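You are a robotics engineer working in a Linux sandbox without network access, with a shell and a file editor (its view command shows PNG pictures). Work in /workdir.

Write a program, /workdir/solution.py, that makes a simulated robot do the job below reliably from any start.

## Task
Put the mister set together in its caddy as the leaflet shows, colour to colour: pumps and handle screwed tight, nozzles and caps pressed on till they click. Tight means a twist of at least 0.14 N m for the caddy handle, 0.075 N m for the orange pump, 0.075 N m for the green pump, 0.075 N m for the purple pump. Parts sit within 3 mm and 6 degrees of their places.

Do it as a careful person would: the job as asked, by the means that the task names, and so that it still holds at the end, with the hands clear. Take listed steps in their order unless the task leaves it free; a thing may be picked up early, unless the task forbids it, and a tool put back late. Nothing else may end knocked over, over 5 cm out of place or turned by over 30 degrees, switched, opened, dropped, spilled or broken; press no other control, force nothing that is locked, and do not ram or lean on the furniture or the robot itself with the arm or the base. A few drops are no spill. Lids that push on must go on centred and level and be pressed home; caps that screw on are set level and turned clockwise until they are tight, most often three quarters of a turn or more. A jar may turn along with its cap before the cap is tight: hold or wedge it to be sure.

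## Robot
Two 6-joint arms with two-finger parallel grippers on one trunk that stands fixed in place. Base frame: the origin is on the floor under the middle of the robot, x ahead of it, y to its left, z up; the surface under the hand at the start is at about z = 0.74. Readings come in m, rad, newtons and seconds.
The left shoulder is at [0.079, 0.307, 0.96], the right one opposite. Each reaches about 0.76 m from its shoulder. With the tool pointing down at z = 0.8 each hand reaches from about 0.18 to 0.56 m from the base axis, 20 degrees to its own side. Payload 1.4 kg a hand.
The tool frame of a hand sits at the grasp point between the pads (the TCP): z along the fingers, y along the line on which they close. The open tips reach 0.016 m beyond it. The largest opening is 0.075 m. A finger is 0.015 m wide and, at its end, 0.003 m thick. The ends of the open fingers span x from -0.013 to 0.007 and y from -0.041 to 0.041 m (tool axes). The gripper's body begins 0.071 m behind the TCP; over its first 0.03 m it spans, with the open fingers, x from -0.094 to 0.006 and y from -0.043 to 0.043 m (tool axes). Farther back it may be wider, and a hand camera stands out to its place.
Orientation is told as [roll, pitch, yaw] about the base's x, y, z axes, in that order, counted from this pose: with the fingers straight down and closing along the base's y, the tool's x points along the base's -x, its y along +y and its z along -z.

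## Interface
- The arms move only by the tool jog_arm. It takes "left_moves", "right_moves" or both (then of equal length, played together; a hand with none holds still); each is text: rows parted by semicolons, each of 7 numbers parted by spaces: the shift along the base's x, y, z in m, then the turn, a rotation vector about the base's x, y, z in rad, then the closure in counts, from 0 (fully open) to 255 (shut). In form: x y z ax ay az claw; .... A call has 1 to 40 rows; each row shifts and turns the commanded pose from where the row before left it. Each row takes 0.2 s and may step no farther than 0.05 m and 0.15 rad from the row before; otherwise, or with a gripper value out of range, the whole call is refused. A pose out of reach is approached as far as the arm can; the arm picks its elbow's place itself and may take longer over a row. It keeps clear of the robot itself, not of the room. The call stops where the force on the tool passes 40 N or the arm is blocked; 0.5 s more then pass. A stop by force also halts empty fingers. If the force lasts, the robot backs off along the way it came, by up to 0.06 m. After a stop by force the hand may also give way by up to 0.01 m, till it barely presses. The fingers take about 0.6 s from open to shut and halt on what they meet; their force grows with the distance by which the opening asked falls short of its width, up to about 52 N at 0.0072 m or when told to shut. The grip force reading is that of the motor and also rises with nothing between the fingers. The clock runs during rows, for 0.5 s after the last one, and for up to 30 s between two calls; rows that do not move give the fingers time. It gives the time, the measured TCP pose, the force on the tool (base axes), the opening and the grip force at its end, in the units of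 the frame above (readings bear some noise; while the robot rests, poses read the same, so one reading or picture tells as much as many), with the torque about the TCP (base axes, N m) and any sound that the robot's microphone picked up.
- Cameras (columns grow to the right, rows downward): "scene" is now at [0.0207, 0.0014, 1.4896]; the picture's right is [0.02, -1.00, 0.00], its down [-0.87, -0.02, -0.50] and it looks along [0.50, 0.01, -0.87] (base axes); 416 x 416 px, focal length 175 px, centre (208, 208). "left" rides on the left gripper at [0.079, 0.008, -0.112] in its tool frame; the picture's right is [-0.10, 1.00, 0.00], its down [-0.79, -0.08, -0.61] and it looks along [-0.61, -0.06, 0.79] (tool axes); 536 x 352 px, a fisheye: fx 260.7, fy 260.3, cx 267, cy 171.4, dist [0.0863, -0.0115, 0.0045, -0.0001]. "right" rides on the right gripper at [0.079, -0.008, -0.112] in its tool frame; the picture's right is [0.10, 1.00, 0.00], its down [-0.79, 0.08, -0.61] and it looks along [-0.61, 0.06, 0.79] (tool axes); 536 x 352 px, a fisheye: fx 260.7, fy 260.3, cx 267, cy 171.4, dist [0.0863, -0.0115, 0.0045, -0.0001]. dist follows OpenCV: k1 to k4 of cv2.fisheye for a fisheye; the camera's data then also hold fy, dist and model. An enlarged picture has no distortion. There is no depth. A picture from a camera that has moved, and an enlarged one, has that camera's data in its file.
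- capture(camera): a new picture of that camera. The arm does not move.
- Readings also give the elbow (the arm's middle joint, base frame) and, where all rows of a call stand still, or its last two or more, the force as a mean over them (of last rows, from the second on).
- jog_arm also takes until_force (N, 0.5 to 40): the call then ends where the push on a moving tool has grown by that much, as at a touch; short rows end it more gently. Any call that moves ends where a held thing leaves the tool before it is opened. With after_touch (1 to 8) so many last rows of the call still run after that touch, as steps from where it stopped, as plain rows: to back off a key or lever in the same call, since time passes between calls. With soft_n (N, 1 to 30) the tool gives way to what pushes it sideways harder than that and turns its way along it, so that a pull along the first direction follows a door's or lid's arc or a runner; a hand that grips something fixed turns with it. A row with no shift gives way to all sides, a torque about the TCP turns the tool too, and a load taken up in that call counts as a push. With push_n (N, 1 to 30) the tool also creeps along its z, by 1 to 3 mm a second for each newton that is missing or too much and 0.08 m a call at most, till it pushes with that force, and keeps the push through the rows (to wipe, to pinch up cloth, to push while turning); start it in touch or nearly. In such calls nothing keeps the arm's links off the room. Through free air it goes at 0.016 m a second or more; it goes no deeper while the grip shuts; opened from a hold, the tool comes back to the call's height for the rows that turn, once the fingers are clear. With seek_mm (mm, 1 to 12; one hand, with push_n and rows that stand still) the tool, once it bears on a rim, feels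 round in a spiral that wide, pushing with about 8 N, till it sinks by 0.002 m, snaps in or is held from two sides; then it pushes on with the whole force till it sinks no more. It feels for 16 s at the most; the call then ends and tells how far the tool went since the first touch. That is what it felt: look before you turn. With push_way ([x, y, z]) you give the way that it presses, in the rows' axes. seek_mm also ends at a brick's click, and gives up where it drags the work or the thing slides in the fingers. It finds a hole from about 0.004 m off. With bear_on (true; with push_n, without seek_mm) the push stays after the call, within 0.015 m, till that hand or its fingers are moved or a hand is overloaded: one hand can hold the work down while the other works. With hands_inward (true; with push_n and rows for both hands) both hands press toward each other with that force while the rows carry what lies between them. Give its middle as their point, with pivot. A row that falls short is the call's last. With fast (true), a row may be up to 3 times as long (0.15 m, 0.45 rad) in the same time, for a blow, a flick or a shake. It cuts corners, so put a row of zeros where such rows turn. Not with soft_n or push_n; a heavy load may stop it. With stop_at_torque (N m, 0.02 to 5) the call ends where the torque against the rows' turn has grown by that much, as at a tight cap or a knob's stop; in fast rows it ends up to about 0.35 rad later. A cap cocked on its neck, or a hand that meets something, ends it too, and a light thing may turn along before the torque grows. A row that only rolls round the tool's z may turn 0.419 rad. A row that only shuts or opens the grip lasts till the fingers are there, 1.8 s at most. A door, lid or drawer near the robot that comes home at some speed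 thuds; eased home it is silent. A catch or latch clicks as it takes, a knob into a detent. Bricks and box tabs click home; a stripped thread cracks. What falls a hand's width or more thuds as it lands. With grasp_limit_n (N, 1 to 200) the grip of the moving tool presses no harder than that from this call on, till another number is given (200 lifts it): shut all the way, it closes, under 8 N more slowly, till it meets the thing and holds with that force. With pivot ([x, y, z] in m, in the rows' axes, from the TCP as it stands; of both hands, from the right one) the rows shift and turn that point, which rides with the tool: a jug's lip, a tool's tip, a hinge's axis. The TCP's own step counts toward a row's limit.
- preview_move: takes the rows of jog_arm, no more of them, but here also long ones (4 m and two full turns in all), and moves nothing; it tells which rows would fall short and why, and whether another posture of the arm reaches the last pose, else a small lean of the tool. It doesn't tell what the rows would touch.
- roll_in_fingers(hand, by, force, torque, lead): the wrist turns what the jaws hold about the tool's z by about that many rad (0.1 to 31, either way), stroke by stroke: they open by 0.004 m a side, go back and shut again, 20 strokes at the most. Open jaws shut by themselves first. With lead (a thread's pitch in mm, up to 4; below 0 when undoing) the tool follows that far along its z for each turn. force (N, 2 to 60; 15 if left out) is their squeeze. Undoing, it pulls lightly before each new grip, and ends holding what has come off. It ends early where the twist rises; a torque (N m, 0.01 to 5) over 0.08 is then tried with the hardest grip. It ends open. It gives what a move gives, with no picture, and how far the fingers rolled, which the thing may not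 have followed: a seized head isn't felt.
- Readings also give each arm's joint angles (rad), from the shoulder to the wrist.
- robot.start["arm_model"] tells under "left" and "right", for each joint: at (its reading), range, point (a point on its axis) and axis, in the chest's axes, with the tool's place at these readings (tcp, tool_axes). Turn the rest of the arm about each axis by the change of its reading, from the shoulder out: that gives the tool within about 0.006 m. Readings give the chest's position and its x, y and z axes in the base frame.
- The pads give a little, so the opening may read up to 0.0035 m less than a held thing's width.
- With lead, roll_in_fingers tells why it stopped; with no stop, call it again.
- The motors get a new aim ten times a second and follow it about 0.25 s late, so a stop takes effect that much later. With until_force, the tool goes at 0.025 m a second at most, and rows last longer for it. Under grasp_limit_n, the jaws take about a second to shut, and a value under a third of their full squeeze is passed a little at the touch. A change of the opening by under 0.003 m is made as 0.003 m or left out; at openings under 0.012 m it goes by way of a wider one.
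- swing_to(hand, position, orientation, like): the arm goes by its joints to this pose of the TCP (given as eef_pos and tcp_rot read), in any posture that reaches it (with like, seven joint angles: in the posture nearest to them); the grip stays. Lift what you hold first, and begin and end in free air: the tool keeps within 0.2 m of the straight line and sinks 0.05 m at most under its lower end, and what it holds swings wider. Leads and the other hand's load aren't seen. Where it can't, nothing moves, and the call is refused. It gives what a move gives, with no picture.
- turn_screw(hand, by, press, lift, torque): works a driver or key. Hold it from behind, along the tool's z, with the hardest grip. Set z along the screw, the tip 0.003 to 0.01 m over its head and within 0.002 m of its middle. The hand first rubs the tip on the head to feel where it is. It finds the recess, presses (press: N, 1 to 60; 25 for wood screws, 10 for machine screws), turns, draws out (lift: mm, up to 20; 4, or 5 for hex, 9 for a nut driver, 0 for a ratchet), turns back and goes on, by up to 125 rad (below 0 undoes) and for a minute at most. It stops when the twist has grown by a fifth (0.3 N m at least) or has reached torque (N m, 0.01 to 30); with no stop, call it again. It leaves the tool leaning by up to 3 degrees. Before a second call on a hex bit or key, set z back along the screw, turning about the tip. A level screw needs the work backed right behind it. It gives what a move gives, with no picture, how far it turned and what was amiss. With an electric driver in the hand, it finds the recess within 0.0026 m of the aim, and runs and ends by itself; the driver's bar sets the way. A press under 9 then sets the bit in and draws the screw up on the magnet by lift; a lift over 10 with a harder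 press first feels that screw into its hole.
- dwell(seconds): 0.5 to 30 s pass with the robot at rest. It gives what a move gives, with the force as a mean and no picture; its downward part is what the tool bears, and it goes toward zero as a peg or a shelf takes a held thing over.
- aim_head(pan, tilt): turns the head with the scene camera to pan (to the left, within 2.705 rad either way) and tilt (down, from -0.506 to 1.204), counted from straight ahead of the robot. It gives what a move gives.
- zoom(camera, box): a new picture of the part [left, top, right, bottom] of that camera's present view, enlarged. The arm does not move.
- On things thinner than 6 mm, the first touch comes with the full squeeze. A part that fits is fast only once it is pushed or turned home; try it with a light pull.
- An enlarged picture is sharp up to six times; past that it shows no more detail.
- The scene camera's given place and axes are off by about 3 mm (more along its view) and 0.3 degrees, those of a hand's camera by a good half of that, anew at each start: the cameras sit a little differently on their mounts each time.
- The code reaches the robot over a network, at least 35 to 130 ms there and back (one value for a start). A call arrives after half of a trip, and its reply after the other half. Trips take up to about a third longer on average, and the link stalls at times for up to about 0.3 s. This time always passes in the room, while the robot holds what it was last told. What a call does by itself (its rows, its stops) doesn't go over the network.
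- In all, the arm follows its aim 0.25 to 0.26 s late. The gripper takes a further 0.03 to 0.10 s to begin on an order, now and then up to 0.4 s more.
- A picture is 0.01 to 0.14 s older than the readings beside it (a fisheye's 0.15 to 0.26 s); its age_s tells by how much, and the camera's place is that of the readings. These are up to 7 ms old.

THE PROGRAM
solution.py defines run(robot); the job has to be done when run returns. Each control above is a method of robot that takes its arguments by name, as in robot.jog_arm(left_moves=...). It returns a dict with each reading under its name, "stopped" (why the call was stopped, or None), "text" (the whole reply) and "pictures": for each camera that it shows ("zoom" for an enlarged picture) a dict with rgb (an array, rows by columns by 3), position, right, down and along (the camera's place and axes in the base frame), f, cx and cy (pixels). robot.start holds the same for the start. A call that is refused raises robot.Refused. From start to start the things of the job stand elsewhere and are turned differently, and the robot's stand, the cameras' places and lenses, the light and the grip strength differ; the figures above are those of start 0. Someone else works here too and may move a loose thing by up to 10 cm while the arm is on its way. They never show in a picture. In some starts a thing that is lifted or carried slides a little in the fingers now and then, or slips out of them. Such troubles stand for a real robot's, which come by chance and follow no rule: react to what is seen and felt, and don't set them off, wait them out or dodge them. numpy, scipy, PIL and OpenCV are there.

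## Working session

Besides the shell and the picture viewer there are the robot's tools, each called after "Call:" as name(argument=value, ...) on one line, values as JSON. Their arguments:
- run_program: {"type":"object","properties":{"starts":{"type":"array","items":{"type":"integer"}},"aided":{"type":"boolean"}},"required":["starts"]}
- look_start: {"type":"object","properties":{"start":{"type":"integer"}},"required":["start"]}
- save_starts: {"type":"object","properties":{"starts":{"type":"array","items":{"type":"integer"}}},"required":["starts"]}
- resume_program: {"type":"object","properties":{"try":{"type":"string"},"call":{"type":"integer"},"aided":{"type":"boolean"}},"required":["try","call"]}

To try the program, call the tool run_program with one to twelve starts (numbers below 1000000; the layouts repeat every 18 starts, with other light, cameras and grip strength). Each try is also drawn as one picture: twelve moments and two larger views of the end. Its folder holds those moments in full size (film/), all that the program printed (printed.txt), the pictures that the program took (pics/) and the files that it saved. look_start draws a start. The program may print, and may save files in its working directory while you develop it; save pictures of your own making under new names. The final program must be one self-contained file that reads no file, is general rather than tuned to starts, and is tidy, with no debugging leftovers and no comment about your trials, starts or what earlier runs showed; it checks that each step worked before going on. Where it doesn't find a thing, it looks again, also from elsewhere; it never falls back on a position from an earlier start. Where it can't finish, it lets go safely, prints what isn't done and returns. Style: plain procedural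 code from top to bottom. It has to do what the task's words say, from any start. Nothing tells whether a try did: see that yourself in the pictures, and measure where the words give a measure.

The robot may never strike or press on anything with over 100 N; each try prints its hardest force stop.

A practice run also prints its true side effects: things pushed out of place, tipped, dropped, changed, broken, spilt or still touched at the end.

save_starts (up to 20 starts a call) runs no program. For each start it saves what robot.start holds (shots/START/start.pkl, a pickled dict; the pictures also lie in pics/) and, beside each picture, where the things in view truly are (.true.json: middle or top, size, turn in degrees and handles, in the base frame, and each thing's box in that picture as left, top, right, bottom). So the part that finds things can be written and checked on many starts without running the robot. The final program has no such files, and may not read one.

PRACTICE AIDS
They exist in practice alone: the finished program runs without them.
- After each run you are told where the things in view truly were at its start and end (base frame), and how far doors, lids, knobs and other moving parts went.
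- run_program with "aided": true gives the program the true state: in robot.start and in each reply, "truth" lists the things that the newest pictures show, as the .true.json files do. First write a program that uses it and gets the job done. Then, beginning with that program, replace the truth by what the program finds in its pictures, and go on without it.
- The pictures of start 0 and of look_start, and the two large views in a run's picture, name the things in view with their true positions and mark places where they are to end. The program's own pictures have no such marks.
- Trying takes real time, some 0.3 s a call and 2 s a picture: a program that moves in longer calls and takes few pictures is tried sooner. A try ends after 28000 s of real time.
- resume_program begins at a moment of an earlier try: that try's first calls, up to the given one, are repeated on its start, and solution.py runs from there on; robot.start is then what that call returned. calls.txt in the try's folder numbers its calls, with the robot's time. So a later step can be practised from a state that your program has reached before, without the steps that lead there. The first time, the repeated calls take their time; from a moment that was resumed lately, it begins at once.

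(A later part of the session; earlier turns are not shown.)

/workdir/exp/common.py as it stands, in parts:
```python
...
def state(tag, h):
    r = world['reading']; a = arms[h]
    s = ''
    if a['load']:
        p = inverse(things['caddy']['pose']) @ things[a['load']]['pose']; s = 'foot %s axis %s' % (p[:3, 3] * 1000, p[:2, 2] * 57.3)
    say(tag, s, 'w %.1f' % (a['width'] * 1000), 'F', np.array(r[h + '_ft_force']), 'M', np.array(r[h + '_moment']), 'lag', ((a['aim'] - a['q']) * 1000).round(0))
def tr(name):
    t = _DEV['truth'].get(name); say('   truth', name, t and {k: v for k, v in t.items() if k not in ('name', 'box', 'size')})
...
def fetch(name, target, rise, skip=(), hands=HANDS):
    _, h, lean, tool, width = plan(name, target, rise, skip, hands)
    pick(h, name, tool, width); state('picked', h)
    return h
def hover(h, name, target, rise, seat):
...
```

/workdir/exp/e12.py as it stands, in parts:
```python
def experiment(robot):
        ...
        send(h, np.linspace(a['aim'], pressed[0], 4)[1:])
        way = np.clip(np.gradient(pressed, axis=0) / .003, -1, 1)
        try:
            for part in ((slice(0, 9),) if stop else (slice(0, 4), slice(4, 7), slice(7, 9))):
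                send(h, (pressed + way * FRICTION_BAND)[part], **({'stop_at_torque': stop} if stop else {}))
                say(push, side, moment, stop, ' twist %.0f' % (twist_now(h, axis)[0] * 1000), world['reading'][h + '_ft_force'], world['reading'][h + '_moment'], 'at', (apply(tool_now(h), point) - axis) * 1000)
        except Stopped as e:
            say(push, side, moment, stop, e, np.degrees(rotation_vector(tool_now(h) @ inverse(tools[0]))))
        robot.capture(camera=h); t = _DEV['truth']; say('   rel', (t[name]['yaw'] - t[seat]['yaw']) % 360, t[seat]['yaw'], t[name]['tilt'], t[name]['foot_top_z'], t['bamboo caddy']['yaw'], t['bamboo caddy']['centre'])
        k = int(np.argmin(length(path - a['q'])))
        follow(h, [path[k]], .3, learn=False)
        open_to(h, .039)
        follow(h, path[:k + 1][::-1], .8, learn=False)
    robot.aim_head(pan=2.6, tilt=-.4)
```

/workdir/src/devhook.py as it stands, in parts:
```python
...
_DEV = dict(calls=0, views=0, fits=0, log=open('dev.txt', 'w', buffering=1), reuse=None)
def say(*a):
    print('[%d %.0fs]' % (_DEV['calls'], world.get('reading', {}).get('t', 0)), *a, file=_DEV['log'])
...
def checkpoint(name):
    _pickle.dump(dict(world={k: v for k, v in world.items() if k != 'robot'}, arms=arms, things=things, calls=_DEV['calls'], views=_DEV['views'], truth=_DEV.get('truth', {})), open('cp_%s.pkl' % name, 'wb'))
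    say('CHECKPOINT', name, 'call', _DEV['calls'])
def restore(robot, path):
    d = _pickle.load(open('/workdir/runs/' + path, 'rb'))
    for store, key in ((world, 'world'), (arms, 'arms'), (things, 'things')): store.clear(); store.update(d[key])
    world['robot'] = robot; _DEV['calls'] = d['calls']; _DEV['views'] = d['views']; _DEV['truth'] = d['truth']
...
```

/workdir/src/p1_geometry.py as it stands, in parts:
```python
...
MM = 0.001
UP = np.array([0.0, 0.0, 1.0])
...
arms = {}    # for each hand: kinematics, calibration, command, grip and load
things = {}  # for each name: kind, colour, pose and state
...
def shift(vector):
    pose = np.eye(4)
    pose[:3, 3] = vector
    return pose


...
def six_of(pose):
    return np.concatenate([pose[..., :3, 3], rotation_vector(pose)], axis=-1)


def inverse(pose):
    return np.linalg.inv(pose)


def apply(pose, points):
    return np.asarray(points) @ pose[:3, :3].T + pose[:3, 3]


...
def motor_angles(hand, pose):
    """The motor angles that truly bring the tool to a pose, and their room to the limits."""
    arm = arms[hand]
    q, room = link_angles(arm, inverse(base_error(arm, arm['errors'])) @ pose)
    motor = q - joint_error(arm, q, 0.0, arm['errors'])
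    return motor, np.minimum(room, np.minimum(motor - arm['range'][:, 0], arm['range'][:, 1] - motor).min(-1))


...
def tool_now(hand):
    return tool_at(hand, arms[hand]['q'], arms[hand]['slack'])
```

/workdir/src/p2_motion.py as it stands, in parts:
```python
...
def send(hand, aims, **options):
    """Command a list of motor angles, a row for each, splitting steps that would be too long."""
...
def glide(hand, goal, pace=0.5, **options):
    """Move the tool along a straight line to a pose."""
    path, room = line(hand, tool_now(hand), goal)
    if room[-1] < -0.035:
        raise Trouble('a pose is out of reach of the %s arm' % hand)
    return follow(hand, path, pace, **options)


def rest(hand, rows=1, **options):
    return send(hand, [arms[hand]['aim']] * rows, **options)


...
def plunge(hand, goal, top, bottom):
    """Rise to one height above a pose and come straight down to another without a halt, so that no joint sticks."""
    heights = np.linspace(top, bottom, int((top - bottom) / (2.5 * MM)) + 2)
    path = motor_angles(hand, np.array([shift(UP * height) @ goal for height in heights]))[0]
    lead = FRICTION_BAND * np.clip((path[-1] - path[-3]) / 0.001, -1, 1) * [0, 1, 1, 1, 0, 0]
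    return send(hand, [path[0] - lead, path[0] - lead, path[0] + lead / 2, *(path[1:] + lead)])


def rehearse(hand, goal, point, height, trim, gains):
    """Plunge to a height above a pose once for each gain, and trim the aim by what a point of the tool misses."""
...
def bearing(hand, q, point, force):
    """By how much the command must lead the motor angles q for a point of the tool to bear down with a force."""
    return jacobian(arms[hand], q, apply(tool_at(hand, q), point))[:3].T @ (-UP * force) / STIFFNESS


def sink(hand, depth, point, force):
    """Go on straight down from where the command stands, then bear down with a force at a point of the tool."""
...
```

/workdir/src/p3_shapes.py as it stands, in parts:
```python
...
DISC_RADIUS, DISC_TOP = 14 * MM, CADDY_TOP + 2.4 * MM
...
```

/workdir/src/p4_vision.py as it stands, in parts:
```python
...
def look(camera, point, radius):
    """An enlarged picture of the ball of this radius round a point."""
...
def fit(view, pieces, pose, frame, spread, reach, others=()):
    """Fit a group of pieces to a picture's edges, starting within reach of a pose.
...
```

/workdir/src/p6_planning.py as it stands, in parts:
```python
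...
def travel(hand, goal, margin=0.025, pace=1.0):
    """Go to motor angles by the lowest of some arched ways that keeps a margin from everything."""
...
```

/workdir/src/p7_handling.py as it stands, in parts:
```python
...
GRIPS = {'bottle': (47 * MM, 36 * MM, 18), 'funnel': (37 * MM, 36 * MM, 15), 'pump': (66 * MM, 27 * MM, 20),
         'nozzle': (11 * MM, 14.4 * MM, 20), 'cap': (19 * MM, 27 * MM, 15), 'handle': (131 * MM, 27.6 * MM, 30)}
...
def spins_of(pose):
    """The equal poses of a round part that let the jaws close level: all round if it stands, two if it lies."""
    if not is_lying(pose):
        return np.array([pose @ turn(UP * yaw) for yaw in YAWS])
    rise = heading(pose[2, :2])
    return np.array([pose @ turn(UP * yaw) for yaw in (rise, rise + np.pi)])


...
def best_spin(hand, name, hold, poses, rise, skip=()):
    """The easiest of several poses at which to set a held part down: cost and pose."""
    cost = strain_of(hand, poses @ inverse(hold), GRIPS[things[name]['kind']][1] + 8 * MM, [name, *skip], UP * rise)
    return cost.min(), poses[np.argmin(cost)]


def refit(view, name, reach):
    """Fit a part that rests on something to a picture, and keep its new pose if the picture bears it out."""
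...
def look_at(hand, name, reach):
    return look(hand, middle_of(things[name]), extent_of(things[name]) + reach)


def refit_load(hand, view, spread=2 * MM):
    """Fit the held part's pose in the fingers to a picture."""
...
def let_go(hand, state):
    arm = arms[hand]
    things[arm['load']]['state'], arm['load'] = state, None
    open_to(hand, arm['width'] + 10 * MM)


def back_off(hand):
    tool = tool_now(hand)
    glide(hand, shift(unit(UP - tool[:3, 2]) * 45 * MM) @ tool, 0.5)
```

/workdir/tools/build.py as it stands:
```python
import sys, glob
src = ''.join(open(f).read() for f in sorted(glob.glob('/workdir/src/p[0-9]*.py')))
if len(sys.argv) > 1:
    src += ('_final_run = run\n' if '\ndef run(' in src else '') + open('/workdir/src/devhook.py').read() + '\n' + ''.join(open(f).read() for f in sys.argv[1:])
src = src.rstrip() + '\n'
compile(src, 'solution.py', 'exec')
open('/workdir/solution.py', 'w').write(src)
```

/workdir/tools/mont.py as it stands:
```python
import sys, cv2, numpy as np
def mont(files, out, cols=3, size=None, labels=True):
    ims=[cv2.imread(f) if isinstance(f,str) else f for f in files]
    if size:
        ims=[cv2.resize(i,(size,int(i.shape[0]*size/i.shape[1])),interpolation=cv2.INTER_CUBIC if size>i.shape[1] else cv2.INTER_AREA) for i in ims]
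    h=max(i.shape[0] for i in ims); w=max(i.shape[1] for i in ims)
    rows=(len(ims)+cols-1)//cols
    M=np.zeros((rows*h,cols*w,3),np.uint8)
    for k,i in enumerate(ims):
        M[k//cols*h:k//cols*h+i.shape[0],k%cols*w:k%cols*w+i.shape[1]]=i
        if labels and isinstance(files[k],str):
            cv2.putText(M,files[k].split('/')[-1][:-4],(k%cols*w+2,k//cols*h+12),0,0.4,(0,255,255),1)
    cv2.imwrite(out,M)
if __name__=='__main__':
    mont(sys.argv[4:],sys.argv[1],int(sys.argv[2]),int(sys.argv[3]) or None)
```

```bash
cd /workdir
cat > exp/e13.py <<'E'
def press(h, point, forces):
    a = arms[h]; base = a['aim'].copy(); q = a['q'].copy()
    for f in forces:
        r = send(h, np.linspace(a['aim'], base + bearing(h, q, point, f), 3)[1:]); state(' press %d' % f, h)
        if 'click' in r['text']: return True
def experiment(robot):
    restore(robot, '020_start0/cp_screwed.pkl')
    back_off('right')
    things['green pump']['pose'] = things['green bottle']['pose'] @ shift(UP * .0175)
    for name, z, mouth, grip in (('green nozzle', .080, .0055, 30), ('green cap', .0695, .0078, 30)):
        kind = things[name]['kind']; GRIPS[kind] = (*GRIPS[kind][:2], grip)
        seat = 'green pump'; target = things[seat]['pose'] @ shift(UP * z); rise = .012 if kind == 'nozzle' else .03
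        skip = [seat, 'green nozzle']
        h = fetch(name, target, rise, skip)
        state0 = things['green nozzle']
        _, pose = best_spin(h, name, arms[h]['hold'], spins_of(target), rise, skip)
        goal = pose @ inverse(arms[h]['hold'])
        travel(h, motor_angles(h, shift(UP * (rise + .015)) @ goal)[0], pace=.7); rest(h)
        v = look(h, apply(target, UP * .01), .04); refit_load(h, v)
        before = things[seat]['pose']; refit(v, seat, .003)
        pose = shift((things[seat]['pose'] - before)[:3, 3] * [1, 1, 0]) @ pose
        goal = pose @ inverse(arms[h]['hold']); foot = arms[h]['hold'][:3, 3]
        checkpoint(kind + '_hover')
        trim = rehearse(h, goal, foot, mouth + .006, np.zeros(3), (0, .8, .5))
        plunge(h, shift(trim) @ goal, mouth + .018, -.003); state('plunged', h)
        say('target', apply(inverse(things['caddy']['pose']), pose[:3, 3]) * 1000)
        look_at(h, name, .015); robot.capture(camera=h); tr(name); tr(seat)
        press(h, foot, (4, 8, 12, 16, 20, 24))
        fit(look_at(h, name, .015), [(kind, np.eye(4))], things[name]['pose'], things[name]['pose'], [.001] * 6, .002); robot.capture(camera=h); tr(name); tr(seat)
        glide(h, goal, .3); let_go(h, 'set'); things[name]['pose'] = pose
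        back_off(h); rest(h); refit(look_at(h, name, .015), name, .003); robot.capture(camera=h); tr(name); tr(seat)
        checkpoint(kind)
    name = 'handle'; target = things['caddy']['pose'] @ shift(UP * DISC_TOP)
    h = fetch(name, target, .02)
    goal = hover(h, name, target, .02, 'caddy'); foot = arms[h]['hold'][:3, 3]
    checkpoint('handle_hover')
    trim = rehearse(h, goal, foot, .018, np.zeros(3), (0, .8, .5))
    plunge(h, shift(trim) @ goal, .03, 0); state('plunged', h)
    refit_load(h, look_at(h, name, .005)); robot.capture(camera=h); tr('caddy handle')
    checkpoint('handle_on')
    robot.aim_head(pan=2.6, tilt=-.4)
E
python3 tools/build.py exp/common.py exp/e13.py
```

```text
(no output)
```

Call:
resume_program(try="020_start0", call=265, aided=true)

```text
start 0: the program ran to its end; ended at 644 s after 89 calls; force stops 0; side effects: caddy handle is still touched; picture: runs/023_start0/film.png
truly, at the start (base frame, m): bamboo caddy middle [0.485, -0.008, 0.76], turned -175.0 degrees; orange bottle middle [0.542, 0.135, 0.782], turned 167.0 degrees; green bottle middle [0.446, 0.251, 0.782], turned 158.0 degrees; purple bottle middle [0.431, 0.403, 0.782], turned -9.0 degrees; refill funnel middle [0.461, -0.332, 0.813], turned -158.0 degrees; caddy handle middle [0.313, 0.251, 0.812], turned -164.0 degrees; orange pump middle [0.52, -0.453, 0.753], turned -14.0 degrees; orange nozzle middle [0.391, -0.151, 0.747], turned -151.0 degrees; orange cap middle [0.365, 0.131, 0.754], turned -11.0 degrees; green pump middle [0.373, -0.296, 0.752], turned -130.0 degrees; green nozzle middle [0.346, 0.044, 0.747], turned 33.0 degrees; green cap middle [0.353, 0.189, 0.754], turned -174.0 degrees; purple pump middle [0.563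, -0.38, 0.753], turned -179.0 degrees; purple nozzle middle [0.534, -0.159, 0.747], turned 21.0 degrees; purple cap middle [0.288, 0.333, 0.754], turned 92.0 degrees; soap box middle [0.415, 0.485, 0.748], turned -84.0 degrees
truly, at the end (base frame, m): bamboo caddy middle [0.485, -0.008, 0.76], turned -175.0 degrees; orange bottle middle [0.52, 0.034, 0.791], turned 144.0 degrees; green bottle middle [0.527, -0.044, 0.791], turned -28.0 degrees; purple bottle middle [0.45, -0.051, 0.791], turned -64.0 degrees; refill funnel middle [0.443, 0.027, 0.77], turned -72.0 degrees; caddy handle middle [0.484, -0.007, 0.853], turned 165.0 degrees; orange pump middle [0.52, -0.453, 0.753], turned -14.0 degrees; orange nozzle middle [0.391, -0.151, 0.747], turned -151.0 degrees; green pump middle [0.527, -0.044, 0.81], turned -147.0 degrees; green cap middle [0.527, -0.044, 0.852], turned 179.0 degrees; purple pump middle [0.563, -0.38, 0.753], turned -179.0 degrees; purple nozzle middle [0.534, -0.159, 0.747], turned 21.0 degrees; mister leaflet middle [0.778, -0.145, 0.873], turned -92.0 degrees; pump holder middle [0.451, -0.307, 0.775], turned -68.0 degrees
truly, parts that move: pink mailer right front ear turns from 90 (shut) to 0 (open) degrees: -0 at the start, -0 to -0 on the way, -0 at the end; pink mailer right inner wall turns from 90 (shut) to 0 (open) degrees: 0 at the start, 0 to 0 on the way, 0 at the end; pink mailer right wall top turns from 90 (shut) to 0 (open) degrees: 0 at the start, 0 to 0 on the way, 0 at the end
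```

```bash
cd /workdir; cut -c1-200 runs/023_start0/dev.txt | sed "s/'centre'//; s/np.float64//g"
```

```text
[266 518s] plan green nozzle ((3.288458925779822), 'right', (0.3490658503988659))
[270 523s]   fit v42 right ['nozzle'] share 0.92 n 114 d [-1.18  0.03  1.07] [-0.03 -0.02  0.  ] sd [0.14 0.18 0.22]
[276 531s]   fit v43 right ['nozzle'] share 1.00 n 68 d [-1.23  0.11  2.46] [ 0.19 -1.02 -0.07] sd [0.1  0.08 0.15]
[276 531s] picked foot [-133.26   64.86   37.91] axis [-0.88 -0.49] w 13.0 F [ 0.   0.4 -1.4] M [0.04 0.   0.  ] lag [ -1. -16. -13.  12.  -1.  -3.]
[279 535s]   fit v44 right ['nozzle'] share 1.00 n 37 d [-0.14 -0.03  0.2 ] [-0.07 -0.11  0.02] sd [0.25 0.14 0.32]
[279 535s]   fit v44 right ['pump'] share 0.91 n 123 d [-0.69 -0.56  2.11] [ 0. -0. -0.] sd [0.19 0.12 0.26]
[279 535s] CHECKPOINT nozzle_hover call 279
[280 538s]    miss [-2.6   1.27 -2.9 ] trim [0. 0. 0.]
[281 541s]    miss [-2.28  1.34  0.18] trim [0. 0. 0.]
[282 544s]    miss [-1.38  0.55 -3.42] trim [ 1.82 -1.07 -0.15]
[283 547s] plunged foot [ 41.14 -37.47 112.04] axis [-0.65 -0.33] w 13.0 F [4.  1.5 3.8] M [-0.01  0.   -0.04] lag [ -3.   1.  16. -10.  -2.  -8.]
[283 547s] target [ 38.27 -39.49 106.5 ]
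[285 547s]    truth green nozzle {: [0.529, -0.042, 0.86], 'yaw': 13.0, 'tilt': 4, 'foot_top_z': [0.853, 0.868]}
[285 547s]    truth green pump {: [0.529, -0.043, 0.81], 'yaw': -147.0, 'tilt': 2, 'foot_top_z': [0.767, 0.854]}
[286 549s]  press 4 foot [ 39.42 -38.32 110.39] axis [-0.49 -0.26] w 13.0 F [3.1 2.  8. ] M [-0.02  0.01  0.02] lag [-3. 35. 10. 16. -4. -7.]
[287 550s]  press 8 foot [ 38.23 -38.54 108.26] axis [-0.26 -0.24] w 13.0 F [-3.7 -2.8  7.1] M [ 0.11 -0.09 -0.02] lag [-3. 61. 15. 36. -3. -6.]
[288 550s]  press 12 foot [ 37.54 -38.51 107.74] axis [-0.04 -0.37] w 13.0 F [ 0.9  1.1 10.4] M [ 0.01 -0.07 -0.02] lag [-2. 87. 29. 50. -1. -6.]
[289 552s]  press 16 foot [ 37.15 -38.59 105.71] axis [ 0.22 -0.27] w 13.0 F [-4.2 -2.5 14.8] M [ 0.07 -0.18  0.01] lag [ -3. 107.  48.  63.  -2.  -5.]
[290 552s]  press 20 foot [ 36.8  -38.85 104.17] axis [ 0.48 -0.21] w 13.0 F [-3.4 -1.2 17.9] M [ 0.12 -0.2   0.  ] lag [ -2. 127.  68.  74.  -3.  -4.]
[291 552s]   ROBOT jog_arm ['heard: snap']
[291 554s]  press 24 foot [ 34.55 -39.97  98.16] axis [1.26 0.08] w 13.0 F [-1.  -0.5 21.4] M [ 0.07 -0.19 -0.01] lag [ -1. 144.  78.  88.  -3.  -2.]
[292 554s]   fit v46 right ['nozzle'] share 1.00 n 56 d [-0.18 -0.3   0.54] [ 0. -0. -0.] sd [0.1  0.13 0.13]
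[293 554s]    truth green nozzle {: [0.527, -0.043, 0.852], 'yaw': 13.0, 'tilt': 1, 'foot_top_z': [0.845, 0.86]}
[293 554s]    truth green pump {: [0.527, -0.043, 0.81], 'yaw': -147.0, 'tilt': 0, 'foot_top_z': [0.766, 0.853]}
[298 558s]   fit v47 right ['nozzle'] share 0.86 n 76 d [ 0.62  1.94 -0.79] [-0.06 -0.07 -0.  ] sd [0.2  0.13 0.26]
[299 558s]    truth green nozzle {: [0.528, -0.043, 0.853], 'yaw': 14.0, 'tilt': 1, 'foot_top_z': [0.845, 0.86]}
[299 558s]    truth green pump {: [0.528, -0.043, 0.81], 'yaw': -147.0, 'tilt': 0, 'foot_top_z': [0.767, 0.854]}
[299 558s] CHECKPOINT nozzle call 299
[299 558s] plan green cap ((2.0541538242985795), 'right', (0.3490658503988659))
[303 564s]   fit v48 right ['cap'] share 0.93 n 161 d [0.23 0.61 0.18] [0.08 0.08 0.  ] sd [0.13 0.11 0.16]
[309 572s]   fit v49 right ['cap'] share 0.99 n 135 d [ 0.64  0.   -0.5 ] [ 0.1  -0.52 -0.04] sd [0.07 0.04 0.09]
[309 572s] picked foot [-115.06  209.48   41.43] axis [-0.64 -0.49] w 26.0 F [-1.6 -1.8  0.7] M [ 0.01 -0.05 -0.03] lag [ -1.  17. -11.  12.  -2.  -3.]
[312 577s]   fit v50 right ['cap'] share 1.00 n 52 d [ 0.19  0.04 -0.36] [-0.14 -0.71  0.05] sd [0.38 0.1  0.66]
[312 577s]   fit v50 right ['pump'] share 0.94 n 89 d [ 0.83 -1.29  0.8 ] [ 0.    0.01 -0.  ] sd [0.21 0.07 0.3 ]
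[312 577s] CHECKPOINT cap_hover call 312
[313 580s]    miss [-1.42 -0.52 -2.28] trim [0. 0. 0.]
[314 583s]    miss [-1.15 -0.42 -3.58] trim [0. 0. 0.]
[315 585s]    miss [-0.92 -0.2  -1.32] trim [0.92 0.34 2.86]
[316 589s] plunged foot [ 41.23 -36.7  105.44] axis [-0.95 -0.36] w 26.0 F [6.8 3.1 2.8] M [-0.01  0.02  0.  ] lag [-2. -0. 18. -5. -1. -1.]
[316 589s] target [ 36.88 -38.87  98.11]
[318 589s]    truth green cap {: [0.53, -0.042, 0.86], 'yaw': 179.0, 'tilt': 0, 'foot_top_z': [0.846, 0.875]}
[318 589s]    truth green pump {: [0.531, -0.042, 0.811], 'yaw': -147.0, 'tilt': 3, 'foot_top_z': [0.767, 0.855]}
[319 590s]  press 4 foot [ 41.28 -36.48 104.19] axis [-1.04 -0.5 ] w 26.0 F [1.1 0.4 6.4] M [-0.01 -0.1   0.06] lag [-0. 30. 20. 21. -1. -1.]
[320 590s]   ROBOT jog_arm ['heard: snap']
[320 591s]  press 8 foot [ 37.85 -38.41  96.02] axis [-0.15 -0.03] w 26.0 F [-2.9 -1.1  4.7] M [ 0.09 -0.1   0.02] lag [ 1. 50. 14. 44. -4.  1.]
[321 592s]  press 12 foot [ 37.45 -38.5   95.25] axis [-0.04 -0.01] w 26.0 F [-3.6 -1.9  9.8] M [ 0.1  -0.21  0.  ] lag [ 1. 75. 28. 59. -6.  1.]
[322 594s]  press 16 foot [ 37.23 -38.58  94.65] axis [-0.04 -0.  ] w 26.0 F [ 2.3  1.8 15. ] M [ 0.05 -0.16  0.  ] lag [  0. 103.  37.  77.  -8.   1.]
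[323 594s]  press 20 foot [ 36.13 -38.9   93.57] axis [0.05 0.03] w 26.0 F [ 1.2  0.3 19.3] M [ 0.07 -0.17  0.01] lag [ -2. 134.  40.  98. -10.   2.]
[324 596s]  press 24 foot [ 35.05 -39.17  92.43] axis [0.63 0.17] w 26.0 F [-1.2 -1.4 20. ] M [ 0.1  -0.3  -0.02] lag [  1. 148.  72.  95. -10.   3.]
[325 596s]   fit v52 right ['cap'] share 0.98 n 94 d [-0.   -0.03 -0.1 ] [-0.    0.01  0.  ] sd [0.09 0.08 0.09]
[326 596s]    truth green cap {: [0.528, -0.043, 0.852], 'yaw': 179.0, 'tilt': 1, 'foot_top_z': [0.837, 0.867]}
[326 596s]    truth green pump {: [0.527, -0.043, 0.81], 'yaw': -147.0, 'tilt': 1, 'foot_top_z': [0.766, 0.853]}
[331 601s]   fit v53 right ['cap'] share 1.00 n 113 d [-0.77 -0.06  0.03] [-0.04  0.02 -0.  ] sd [0.21 0.03 0.18]
[332 601s]    truth green cap {: [0.527, -0.044, 0.852], 'yaw': 179.0, 'tilt': 0, 'foot_top_z': [0.838, 0.867]}
[332 601s]    truth green pump {: [0.527, -0.044, 0.81], 'yaw': -147.0, 'tilt': 0, 'foot_top_z': [0.767, 0.854]}
[332 601s] CHECKPOINT cap call 332
[332 601s] plan handle ((1.5089274044539227), 'left', (0.3490658503988659))
[337 613s]   fit v54 left ['handle'] share 0.95 n 149 d [ 2.21  1.18 -0.31] [-0.03 -0.1   0.  ] sd [0.35 0.1  0.45]
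[343 621s]   fit v55 left ['handle'] share 0.94 n 142 d [-0.09  0.07 -0.06] [ 0.44  0.2  -0.16] sd [0.4  0.1  0.54]
[343 621s] picked foot [-150.67  273.85   38.75] axis [0.72 0.34] w 26.7 F [ 0.3 -0.3 -2. ] M [ 0.01 -0.01  0.01] lag [  2. -14. -10.  -0.   2.   0.]
[347 628s]   fit v56 left ['handle'] share 0.92 n 98 d [-0.02  0.07 -0.09] [-0.01 -0.04  0.  ] sd [0.54 0.15 0.73]
[347 628s]   fit v56 left ['caddy'] share 0.97 n 110 d [0.86 0.58 0.6 ] [-0.04 -0.    0.19] sd [0.14 0.15 0.37]
[347 628s] CHECKPOINT handle_hover call 347
[348 631s]    miss [-3.72  1.58 -5.28] trim [0. 0. 0.]
[349 634s]    miss [-3.31  0.89 -5.26] trim [0. 0. 0.]
[350 637s]    miss [-1.02 -0.66 -2.87] trim [ 2.65 -0.71  4.21]
[351 641s] plunged foot [-0.88  0.85 40.9 ] axis [ 0.16 -0.16] w 26.7 F [ 2.  -2.8  4. ] M [ 0.05  0.14 -0.02] lag [ -2.   3.   9. -23.  -1.  -3.]
[352 641s]   fit v57 left ['handle'] share 0.92 n 141 d [ 0.25 -0.07 -0.24] [-0.04 -0.02  0.01] sd [0.39 0.11 0.54]
[353 641s]    truth caddy handle {: [0.483, -0.007, 0.853], 'yaw': 165.0, 'tilt': 0, 'foot_top_z': [0.781, 0.925]}
[353 641s] CHECKPOINT handle_on call 353
[354 641s] END cpu 3
[354 641s] CHECKPOINT end call 354
```

```bash
cd /workdir
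python3 - <<'E'
import pickle, cv2, numpy as np
for n in (43,44,45,47,50,51,53,56,57):
    d=pickle.load(open('/workdir/runs/023_start0/v/%03d.pkl'%n,'rb'))
    cv2.imwrite('/workdir/tmp/r%03d.jpg'%n, np.clip(d['view']['rgb'][...,::-1]*1.3,0,255).astype(np.uint8))
E
python3 tools/mont.py tmp/m.png 3 420 runs/023_start0/v/04{3,4}.jpg tmp/r045.jpg runs/023_start0/v/047.jpg runs/023_start0/v/050.jpg tmp/r051.jpg runs/023_start0/v/05{3,6,7}.jpg
```

```text
(no output)
```

View /workdir/tmp/m.png

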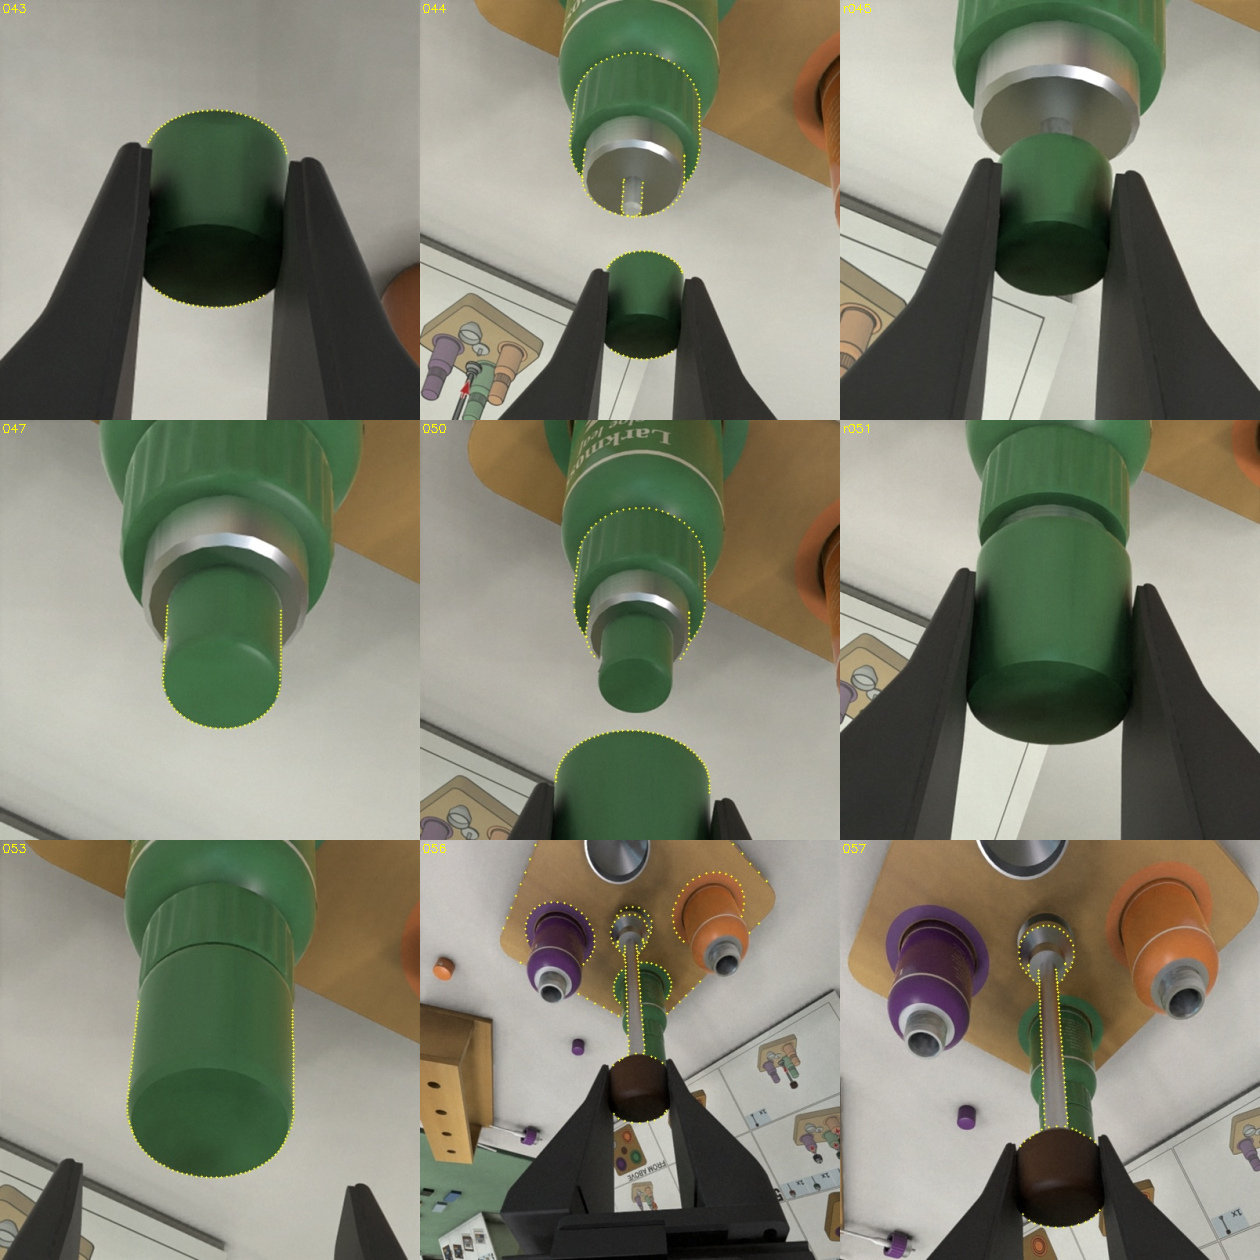

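```bash
cd /workdir; cat > exp/e14.py <<'E'
def experiment(robot):
    restore(robot, '023_start0/cp_handle_hover.pkl')
    h, name = 'left', 'handle'; a = arms[h]
    C = things['caddy']['pose']; target = shift([.00086, .00058, 0]) @ C @ shift(UP * DISC_TOP)
    _, pose = best_spin(h, name, a['hold'], spins_of(target), .02, ['caddy'])
    goal = pose @ inverse(a['hold']); foot = a['hold'][:3, 3]
    trim = rehearse(h, goal, foot, .018, np.array([.003, -.001, .005]), (0, .8, .5, .4))
    for off in ((2, 0), (0, 2), (-2, 0), (0, -2), (1, 0), (0, 1), (-1, 0), (0, -1), (0, 0)):
        plunge(h, shift(trim + np.r_[off, 0] * MM) @ goal, .034, .009); state('plunged %s' % (off,), h)
        sink(h, 0, foot, 3); state('   sunk', h)
    robot.capture(camera=h); tr('caddy handle')
    checkpoint('handle_on')
    robot.aim_head(pan=2.6, tilt=-.4)
E
python3 tools/build.py exp/common.py exp/e14.py
```

```text
(no output)
```

Call:
resume_program(try="023_start0", call=347, aided=true)

```text
start 0: the program ran to its end; ended at 685 s after 24 calls; force stops 0; side effects: caddy handle is still touched; picture: runs/024_start0/film.png
truly, at the start (base frame, m): bamboo caddy middle [0.485, -0.008, 0.76], turned -175.0 degrees; orange bottle middle [0.542, 0.135, 0.782], turned 167.0 degrees; green bottle middle [0.446, 0.251, 0.782], turned 158.0 degrees; purple bottle middle [0.431, 0.403, 0.782], turned -9.0 degrees; refill funnel middle [0.461, -0.332, 0.813], turned -158.0 degrees; caddy handle middle [0.313, 0.251, 0.812], turned -164.0 degrees; orange pump middle [0.52, -0.453, 0.753], turned -14.0 degrees; orange nozzle middle [0.391, -0.151, 0.747], turned -151.0 degrees; orange cap middle [0.365, 0.131, 0.754], turned -11.0 degrees; green pump middle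 [0.373, -0.296, 0.752], turned -130.0 degrees; green nozzle middle [0.346, 0.044, 0.747], turned 33.0 degrees; green cap middle [0.353, 0.189, 0.754], turned -174.0 degrees; purple pump middle [0.563, -0.38, 0.753], turned -179.0 degrees; purple nozzle middle [0.534, -0.159, 0.747], turned 21.0 degrees; purple cap middle [0.288, 0.333, 0.754], turned 92.0 degrees; soap box middle [0.415, 0.485, 0.748], turned -84.0 degrees
truly, at the end (base frame, m): bamboo caddy middle [0.482, -0.005, 0.76], turned -176.0 degrees; orange bottle middle [0.518, 0.037, 0.791], turned 144.0 degrees; green bottle middle [0.523, -0.042, 0.791], turned -26.0 degrees; purple bottle middle [0.446, -0.048, 0.791], turned -65.0 degrees; refill funnel middle [0.44, 0.03, 0.77], turned -72.0 degrees; caddy handle middle [0.487, -0.007, 0.853], turned 165.0 degrees; orange pump middle [0.52, -0.453, 0.753], turned -14.0 degrees; orange nozzle middle [0.391, -0.151, 0.747], turned -151.0 degrees; green pump middle [0.523, -0.042, 0.81], turned -145.0 degrees; green cap middle [0.521, -0.044, 0.855], turned 177.0 degrees; purple pump middle [0.563, -0.38, 0.753], turned -179.0 degrees; purple nozzle middle [0.534, -0.159, 0.747], turned 21.0 degrees; mister leaflet middle [0.778, -0.145, 0.873], turned -92.0 degrees; pump holder middle [0.451, -0.307, 0.775], turned -68.0 degrees
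truly, parts that move: pink mailer right front ear turns from 90 (shut) to 0 (open) degrees: -0 at the start, -0 to -0 on the way, -0 at the end; pink mailer right inner wall turns from 90 (shut) to 0 (open) degrees: 0 at the start, 0 to 0 on the way, 0 at the end
```

```bash
cd /workdir; cut -c1-200 runs/024_start0/dev.txt | sed "s/'centre'//; s/np.float64//g"
```

```text
[348 629s]    miss [-3.22  0.71 -4.26] trim [ 3. -1.  5.]
[349 632s]    miss [-1.37 -0.93 -0.78] trim [ 3. -1.  5.]
[350 635s]    miss [-1.71  0.21 -3.42] trim [ 4.1  -0.26  5.62]
[351 638s]    miss [1.34 0.55 3.15] trim [ 4.95 -0.36  7.33]
[352 642s] plunged (2, 0) foot [ 1.91  0.87 38.87] axis [ 0.6 -0.6] w 26.7 F [ 3.8 -2.2 -0.2] M [0.02 0.08 0.03] lag [ -4.  -4. -20.   2.  -2.  -2.]
[353 643s]    sunk foot [-0.56  2.08 39.26] axis [ 1.03 -0.78] w 26.7 F [-1.   0.6 -0.2] M [ 0.01  0.02 -0.03] lag [-3.  8.  7. -5. -1. -3.]
[354 646s] plunged (0, 2) foot [ 0.77  0.77 39.09] axis [ 0.75 -0.45] w 26.7 F [ 3.8 -3.   1.6] M [0.03 0.04 0.02] lag [ -3. -33.  36. -26.   2.  -2.]
[355 648s]    sunk foot [-1.94  2.03 33.76] axis [ 1.16 -0.62] w 26.7 F [-4.6  3.4 -2.5] M [-0.09 -0.05 -0.02] lag [-4.  2. -3. 11.  4. -2.]
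[356 651s] plunged (-2, 0) foot [-1.4   1.39 38.5 ] axis [ 1.02 -0.5 ] w 26.7 F [ 2.5 -1.8 -0.1] M [ 0.01  0.05 -0.05] lag [  1. -31.  31. -27.   6.   2.]
[357 652s]    sunk foot [-3.31  2.96 32.13] axis [ 1.39 -0.8 ] w 26.7 F [-6.3  3.6 -2.5] M [ 0.03 -0.23  0.02] lag [ 0. -4.  2.  7.  6.  4.]
[358 656s] plunged (0, -2) foot [ 2.92 -2.64 41.94] axis [0.47 0.01] w 26.7 F [ 3.4 -2.3  0.2] M [ 0.   -0.02 -0.02] lag [  0. -19.  20. -15.   7.   1.]
[359 657s]    sunk foot [ 1.86 -1.58 39.41] axis [ 0.66 -0.15] w 26.7 F [-0.7 -0.4  0.4] M [-0.05  0.01  0.02] lag [1. 8. 7. 9. 5. 1.]
[360 661s] plunged (1, 0) foot [ 3.06 -1.41 40.32] axis [ 0.44 -0.15] w 26.5 F [ 5.6 -4.1  1.3] M [ 0.06  0.05 -0.01] lag [ -1. -15.   6.  -6.   1.  -4.]
[361 662s]    sunk foot [-0.71  1.48 37.95] axis [ 1.15 -0.71] w 26.5 F [-4.   3.5 -2.1] M [-0.03 -0.06 -0.02] lag [ -2.  -7.  31. -15.   1.  -2.]
[362 666s] plunged (0, 1) foot [-0.18  1.35 40.21] axis [ 0.79 -0.42] w 26.5 F [ 5.6 -4.2  1.3] M [0.06 0.11 0.02] lag [ -1. -17.  10. -16.   2.  -4.]
[363 667s]    sunk foot [-0.19  1.28 39.44] axis [ 0.72 -0.34] w 26.5 F [ 2.2 -2.   4.5] M [ 0.07  0.1  -0.01] lag [-1. 13. -3.  9.  1. -3.]
[364 671s] plunged (-1, 0) foot [ 1.22  0.47 40.55] axis [ 0.57 -0.3 ] w 26.5 F [ 6.2 -3.5  1.3] M [0.04 0.04 0.01] lag [  1. -20.  17. -16.   1.  -2.]
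[365 672s]    sunk foot [-0.89  2.02 39.57] axis [ 0.88 -0.52] w 26.5 F [ 4.  -3.1  3.9] M [0.1  0.1  0.03] lag [ 1.  3. 18. -5.  1. -1.]
[366 676s] plunged (0, -1) foot [ 2.44 -0.63 40.31] axis [ 0.54 -0.29] w 26.5 F [ 3.6 -3.8  0.9] M [0.   0.04 0.05] lag [  1. -21.  18. -15.   2.  -0.]
[367 677s]    sunk foot [ 0.61  0.96 39.49] axis [ 0.76 -0.51] w 26.5 F [0.6 0.4 1.1] M [-0.04 -0.01 -0.02] lag [-1.  6. 11.  0. -1. -1.]
[368 681s] plunged (0, 0) foot [ 1.64  0.29 40.15] axis [ 0.54 -0.28] w 26.5 F [ 5.3 -4.4  0.7] M [0.04 0.03 0.02] lag [  0. -11.  -1.  -5.   1.  -2.]
[369 682s]    sunk foot [-0.86  2.06 39.09] axis [ 0.82 -0.45] w 26.5 F [-4.7  4.6 -1.3] M [-0.05 -0.11  0.02] lag [  0.  22. -20.  16.   1.  -2.]
[370 682s]    truth caddy handle {: [0.487, -0.007, 0.853], 'yaw': 165.0, 'tilt': 0, 'foot_top_z': [0.781, 0.925]}
[370 682s] CHECKPOINT handle_on call 370
[371 682s] END cpu 0
[371 682s] CHECKPOINT end call 371
```

```bash
cd /workdir; ls runs/024_start0/film runs/024_start0/pics; python3 - <<'E'
import glob, cv2, numpy as np
f=sorted(glob.glob('/workdir/runs/024_start0/pics/*left*.png'))[-1]
a=cv2.imread(f); print(a.shape)
fs=sorted(glob.glob('/workdir/runs/024_start0/film/*.png'))
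ims=[cv2.resize(cv2.imread(g)[130:230,170:270],None,fx=3,fy=3,interpolation=cv2.INTER_CUBIC) for g in fs[:8]]
top=cv2.resize(a[40:240,130:430],None,fx=4,fy=4,interpolation=cv2.INTER_CUBIC)
cv2.imwrite('/workdir/tmp/m.png',np.vstack([top,np.hstack(ims[:4])]))
E
```

```text
runs/024_start0/film:
00_516s.png
01_544s.png
02_544s.png
03_575s.png
04_575s.png
05_606s.png
06_606s.png
07_638s.png
08_638s.png
09_672s.png
10_672s.png
11_685s.png

runs/024_start0/pics:
401_zoom.json
401_zoom.png
426_left.json
426_left.png
(352, 536, 3)
```

View /workdir/tmp/m.png

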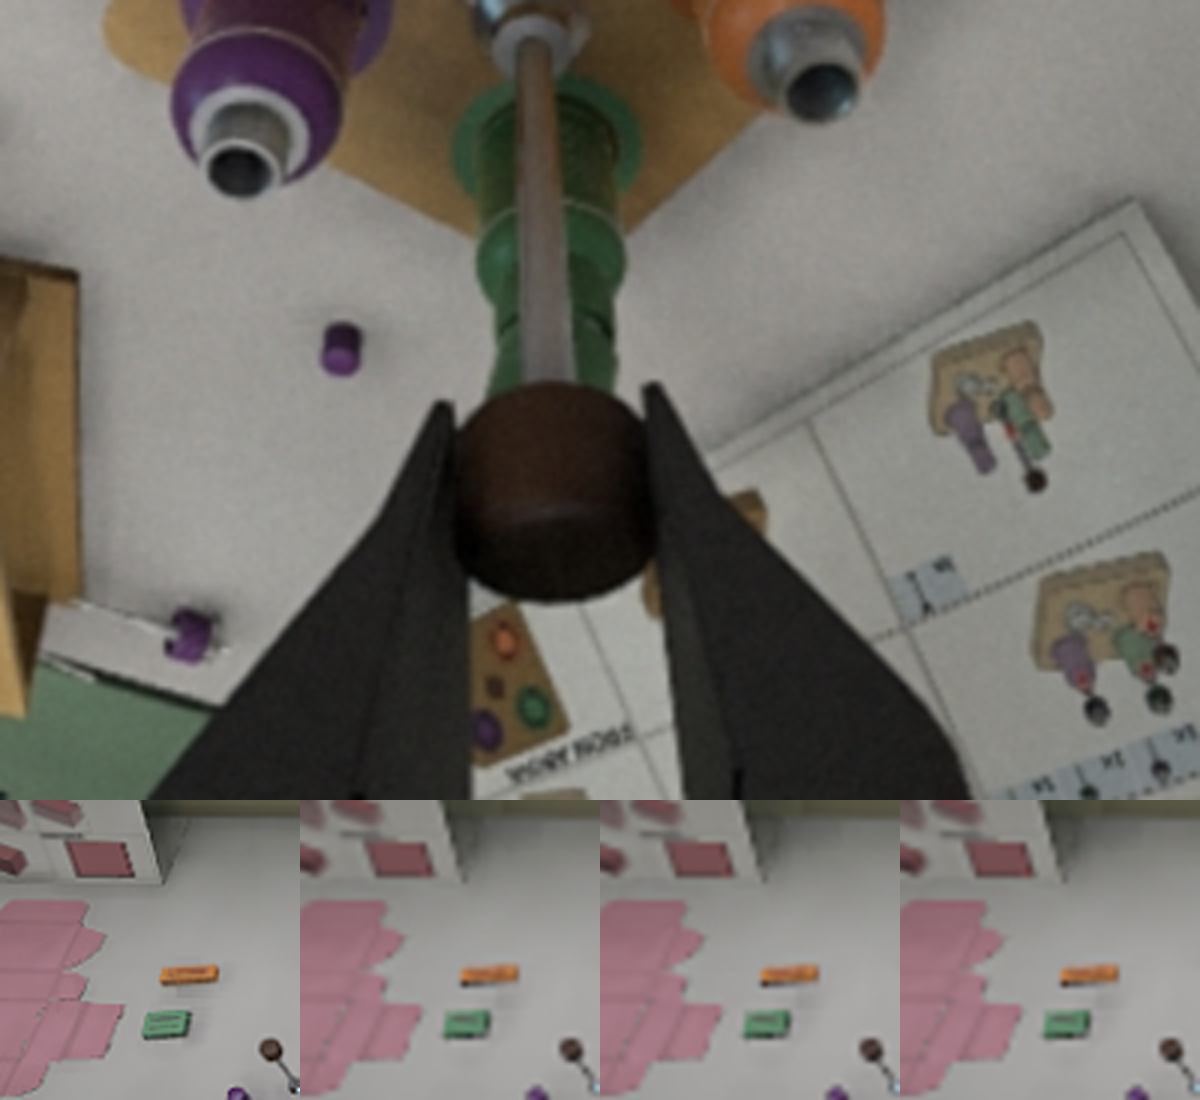

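```bash
cd /workdir; cat > exp/e14.py <<'E'
def peek(robot, h):
    robot.capture(camera=h); t = _DEV['truth']
    say('      ', *[(n[-4:], t[n]['centre'], t[n]['tilt']) for n in ('green cap', 'green pump', 'bamboo caddy', 'caddy handle')])
def experiment(robot):
    restore(robot, '023_start0/cp_handle_hover.pkl')
    h, name = 'left', 'handle'; a = arms[h]
    C = things['caddy']['pose']; target = shift([.00086, .00058, 0]) @ C @ shift(UP * DISC_TOP)
    _, pose = best_spin(h, name, a['hold'], spins_of(target), .02, ['caddy'])
    goal = pose @ inverse(a['hold']); foot = a['hold'][:3, 3]
    say(six_of(goal @ inverse(tool_now(h)))[3:] * 57.3, a['q'], motor_angles(h, goal)[0]); peek(robot, h)
    trim = np.array([.003, -.001, .005])
    for g in (0, .8, .5, .4):
        trim = rehearse(h, goal, foot, .018, trim, (g,)); peek(robot, h)
    for off in ((2, 0), (0, 2), (-2, 0), (0, -2)):
        plunge(h, shift(trim + np.r_[off, 0] * MM) @ goal, .034, .009); state('plunged %s' % (off,), h); peek(robot, h)
        sink(h, 0, foot, 3); state('   sunk', h); peek(robot, h)
    robot.aim_head(pan=2.6, tilt=-.4)
E
python3 tools/build.py exp/common.py exp/e14.py
```

```text
(no output)
```

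Call:
resume_program(try="023_start0", call=347, aided=true)

```text
start 0: the program ran to its end; ended at 662 s after 26 calls; force stops 0; side effects: caddy handle is still touched; picture: runs/025_start0/film.png
truly, at the start (base frame, m): bamboo caddy middle [0.485, -0.008, 0.76], turned -175.0 degrees; orange bottle middle [0.542, 0.135, 0.782], turned 167.0 degrees; green bottle middle [0.446, 0.251, 0.782], turned 158.0 degrees; purple bottle middle [0.431, 0.403, 0.782], turned -9.0 degrees; refill funnel middle [0.461, -0.332, 0.813], turned -158.0 degrees; caddy handle middle [0.313, 0.251, 0.812], turned -164.0 degrees; orange pump middle [0.52, -0.453, 0.753], turned -14.0 degrees; orange nozzle middle [0.391, -0.151, 0.747], turned -151.0 degrees; orange cap middle [0.365, 0.131, 0.754], turned -11.0 degrees; green pump middle [0.373, -0.296, 0.752], turned -130.0 degrees; green nozzle middle [0.346, 0.044, 0.747], turned 33.0 degrees; green cap middle [0.353, 0.189, 0.754], turned -174.0 degrees; purple pump middle [0.563, -0.38, 0.753], turned -179.0 degrees; purple nozzle middle [0.534, -0.159, 0.747], turned 21.0 degrees; purple cap middle [0.288, 0.333, 0.754], turned 92.0 degrees; soap box middle [0.415, 0.485, 0.748], turned -84.0 degrees
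truly, at the end (base frame, m): bamboo caddy middle [0.485, -0.008, 0.76], turned -175.0 degrees; orange bottle middle [0.52, 0.034, 0.791], turned 144.0 degrees; green bottle middle [0.527, -0.045, 0.791], turned -25.0 degrees; purple bottle middle [0.45, -0.051, 0.791], turned -64.0 degrees; refill funnel middle [0.443, 0.027, 0.77], turned -72.0 degrees; caddy handle middle [0.486, -0.008, 0.852], turned 165.0 degrees; orange pump middle [0.52, -0.453, 0.753], turned -14.0 degrees; orange nozzle middle [0.391, -0.151, 0.747], turned -151.0 degrees; green pump middle [0.527, -0.045, 0.81], turned -145.0 degrees; green cap middle [0.525, -0.046, 0.855], turned 179.0 degrees; purple pump middle [0.563, -0.38, 0.753], turned -179.0 degrees; purple nozzle middle [0.534, -0.159, 0.747], turned 21.0 degrees; mister leaflet middle [0.778, -0.145, 0.873], turned -92.0 degrees; pump holder middle [0.451, -0.307, 0.775], turned -68.0 degrees
```

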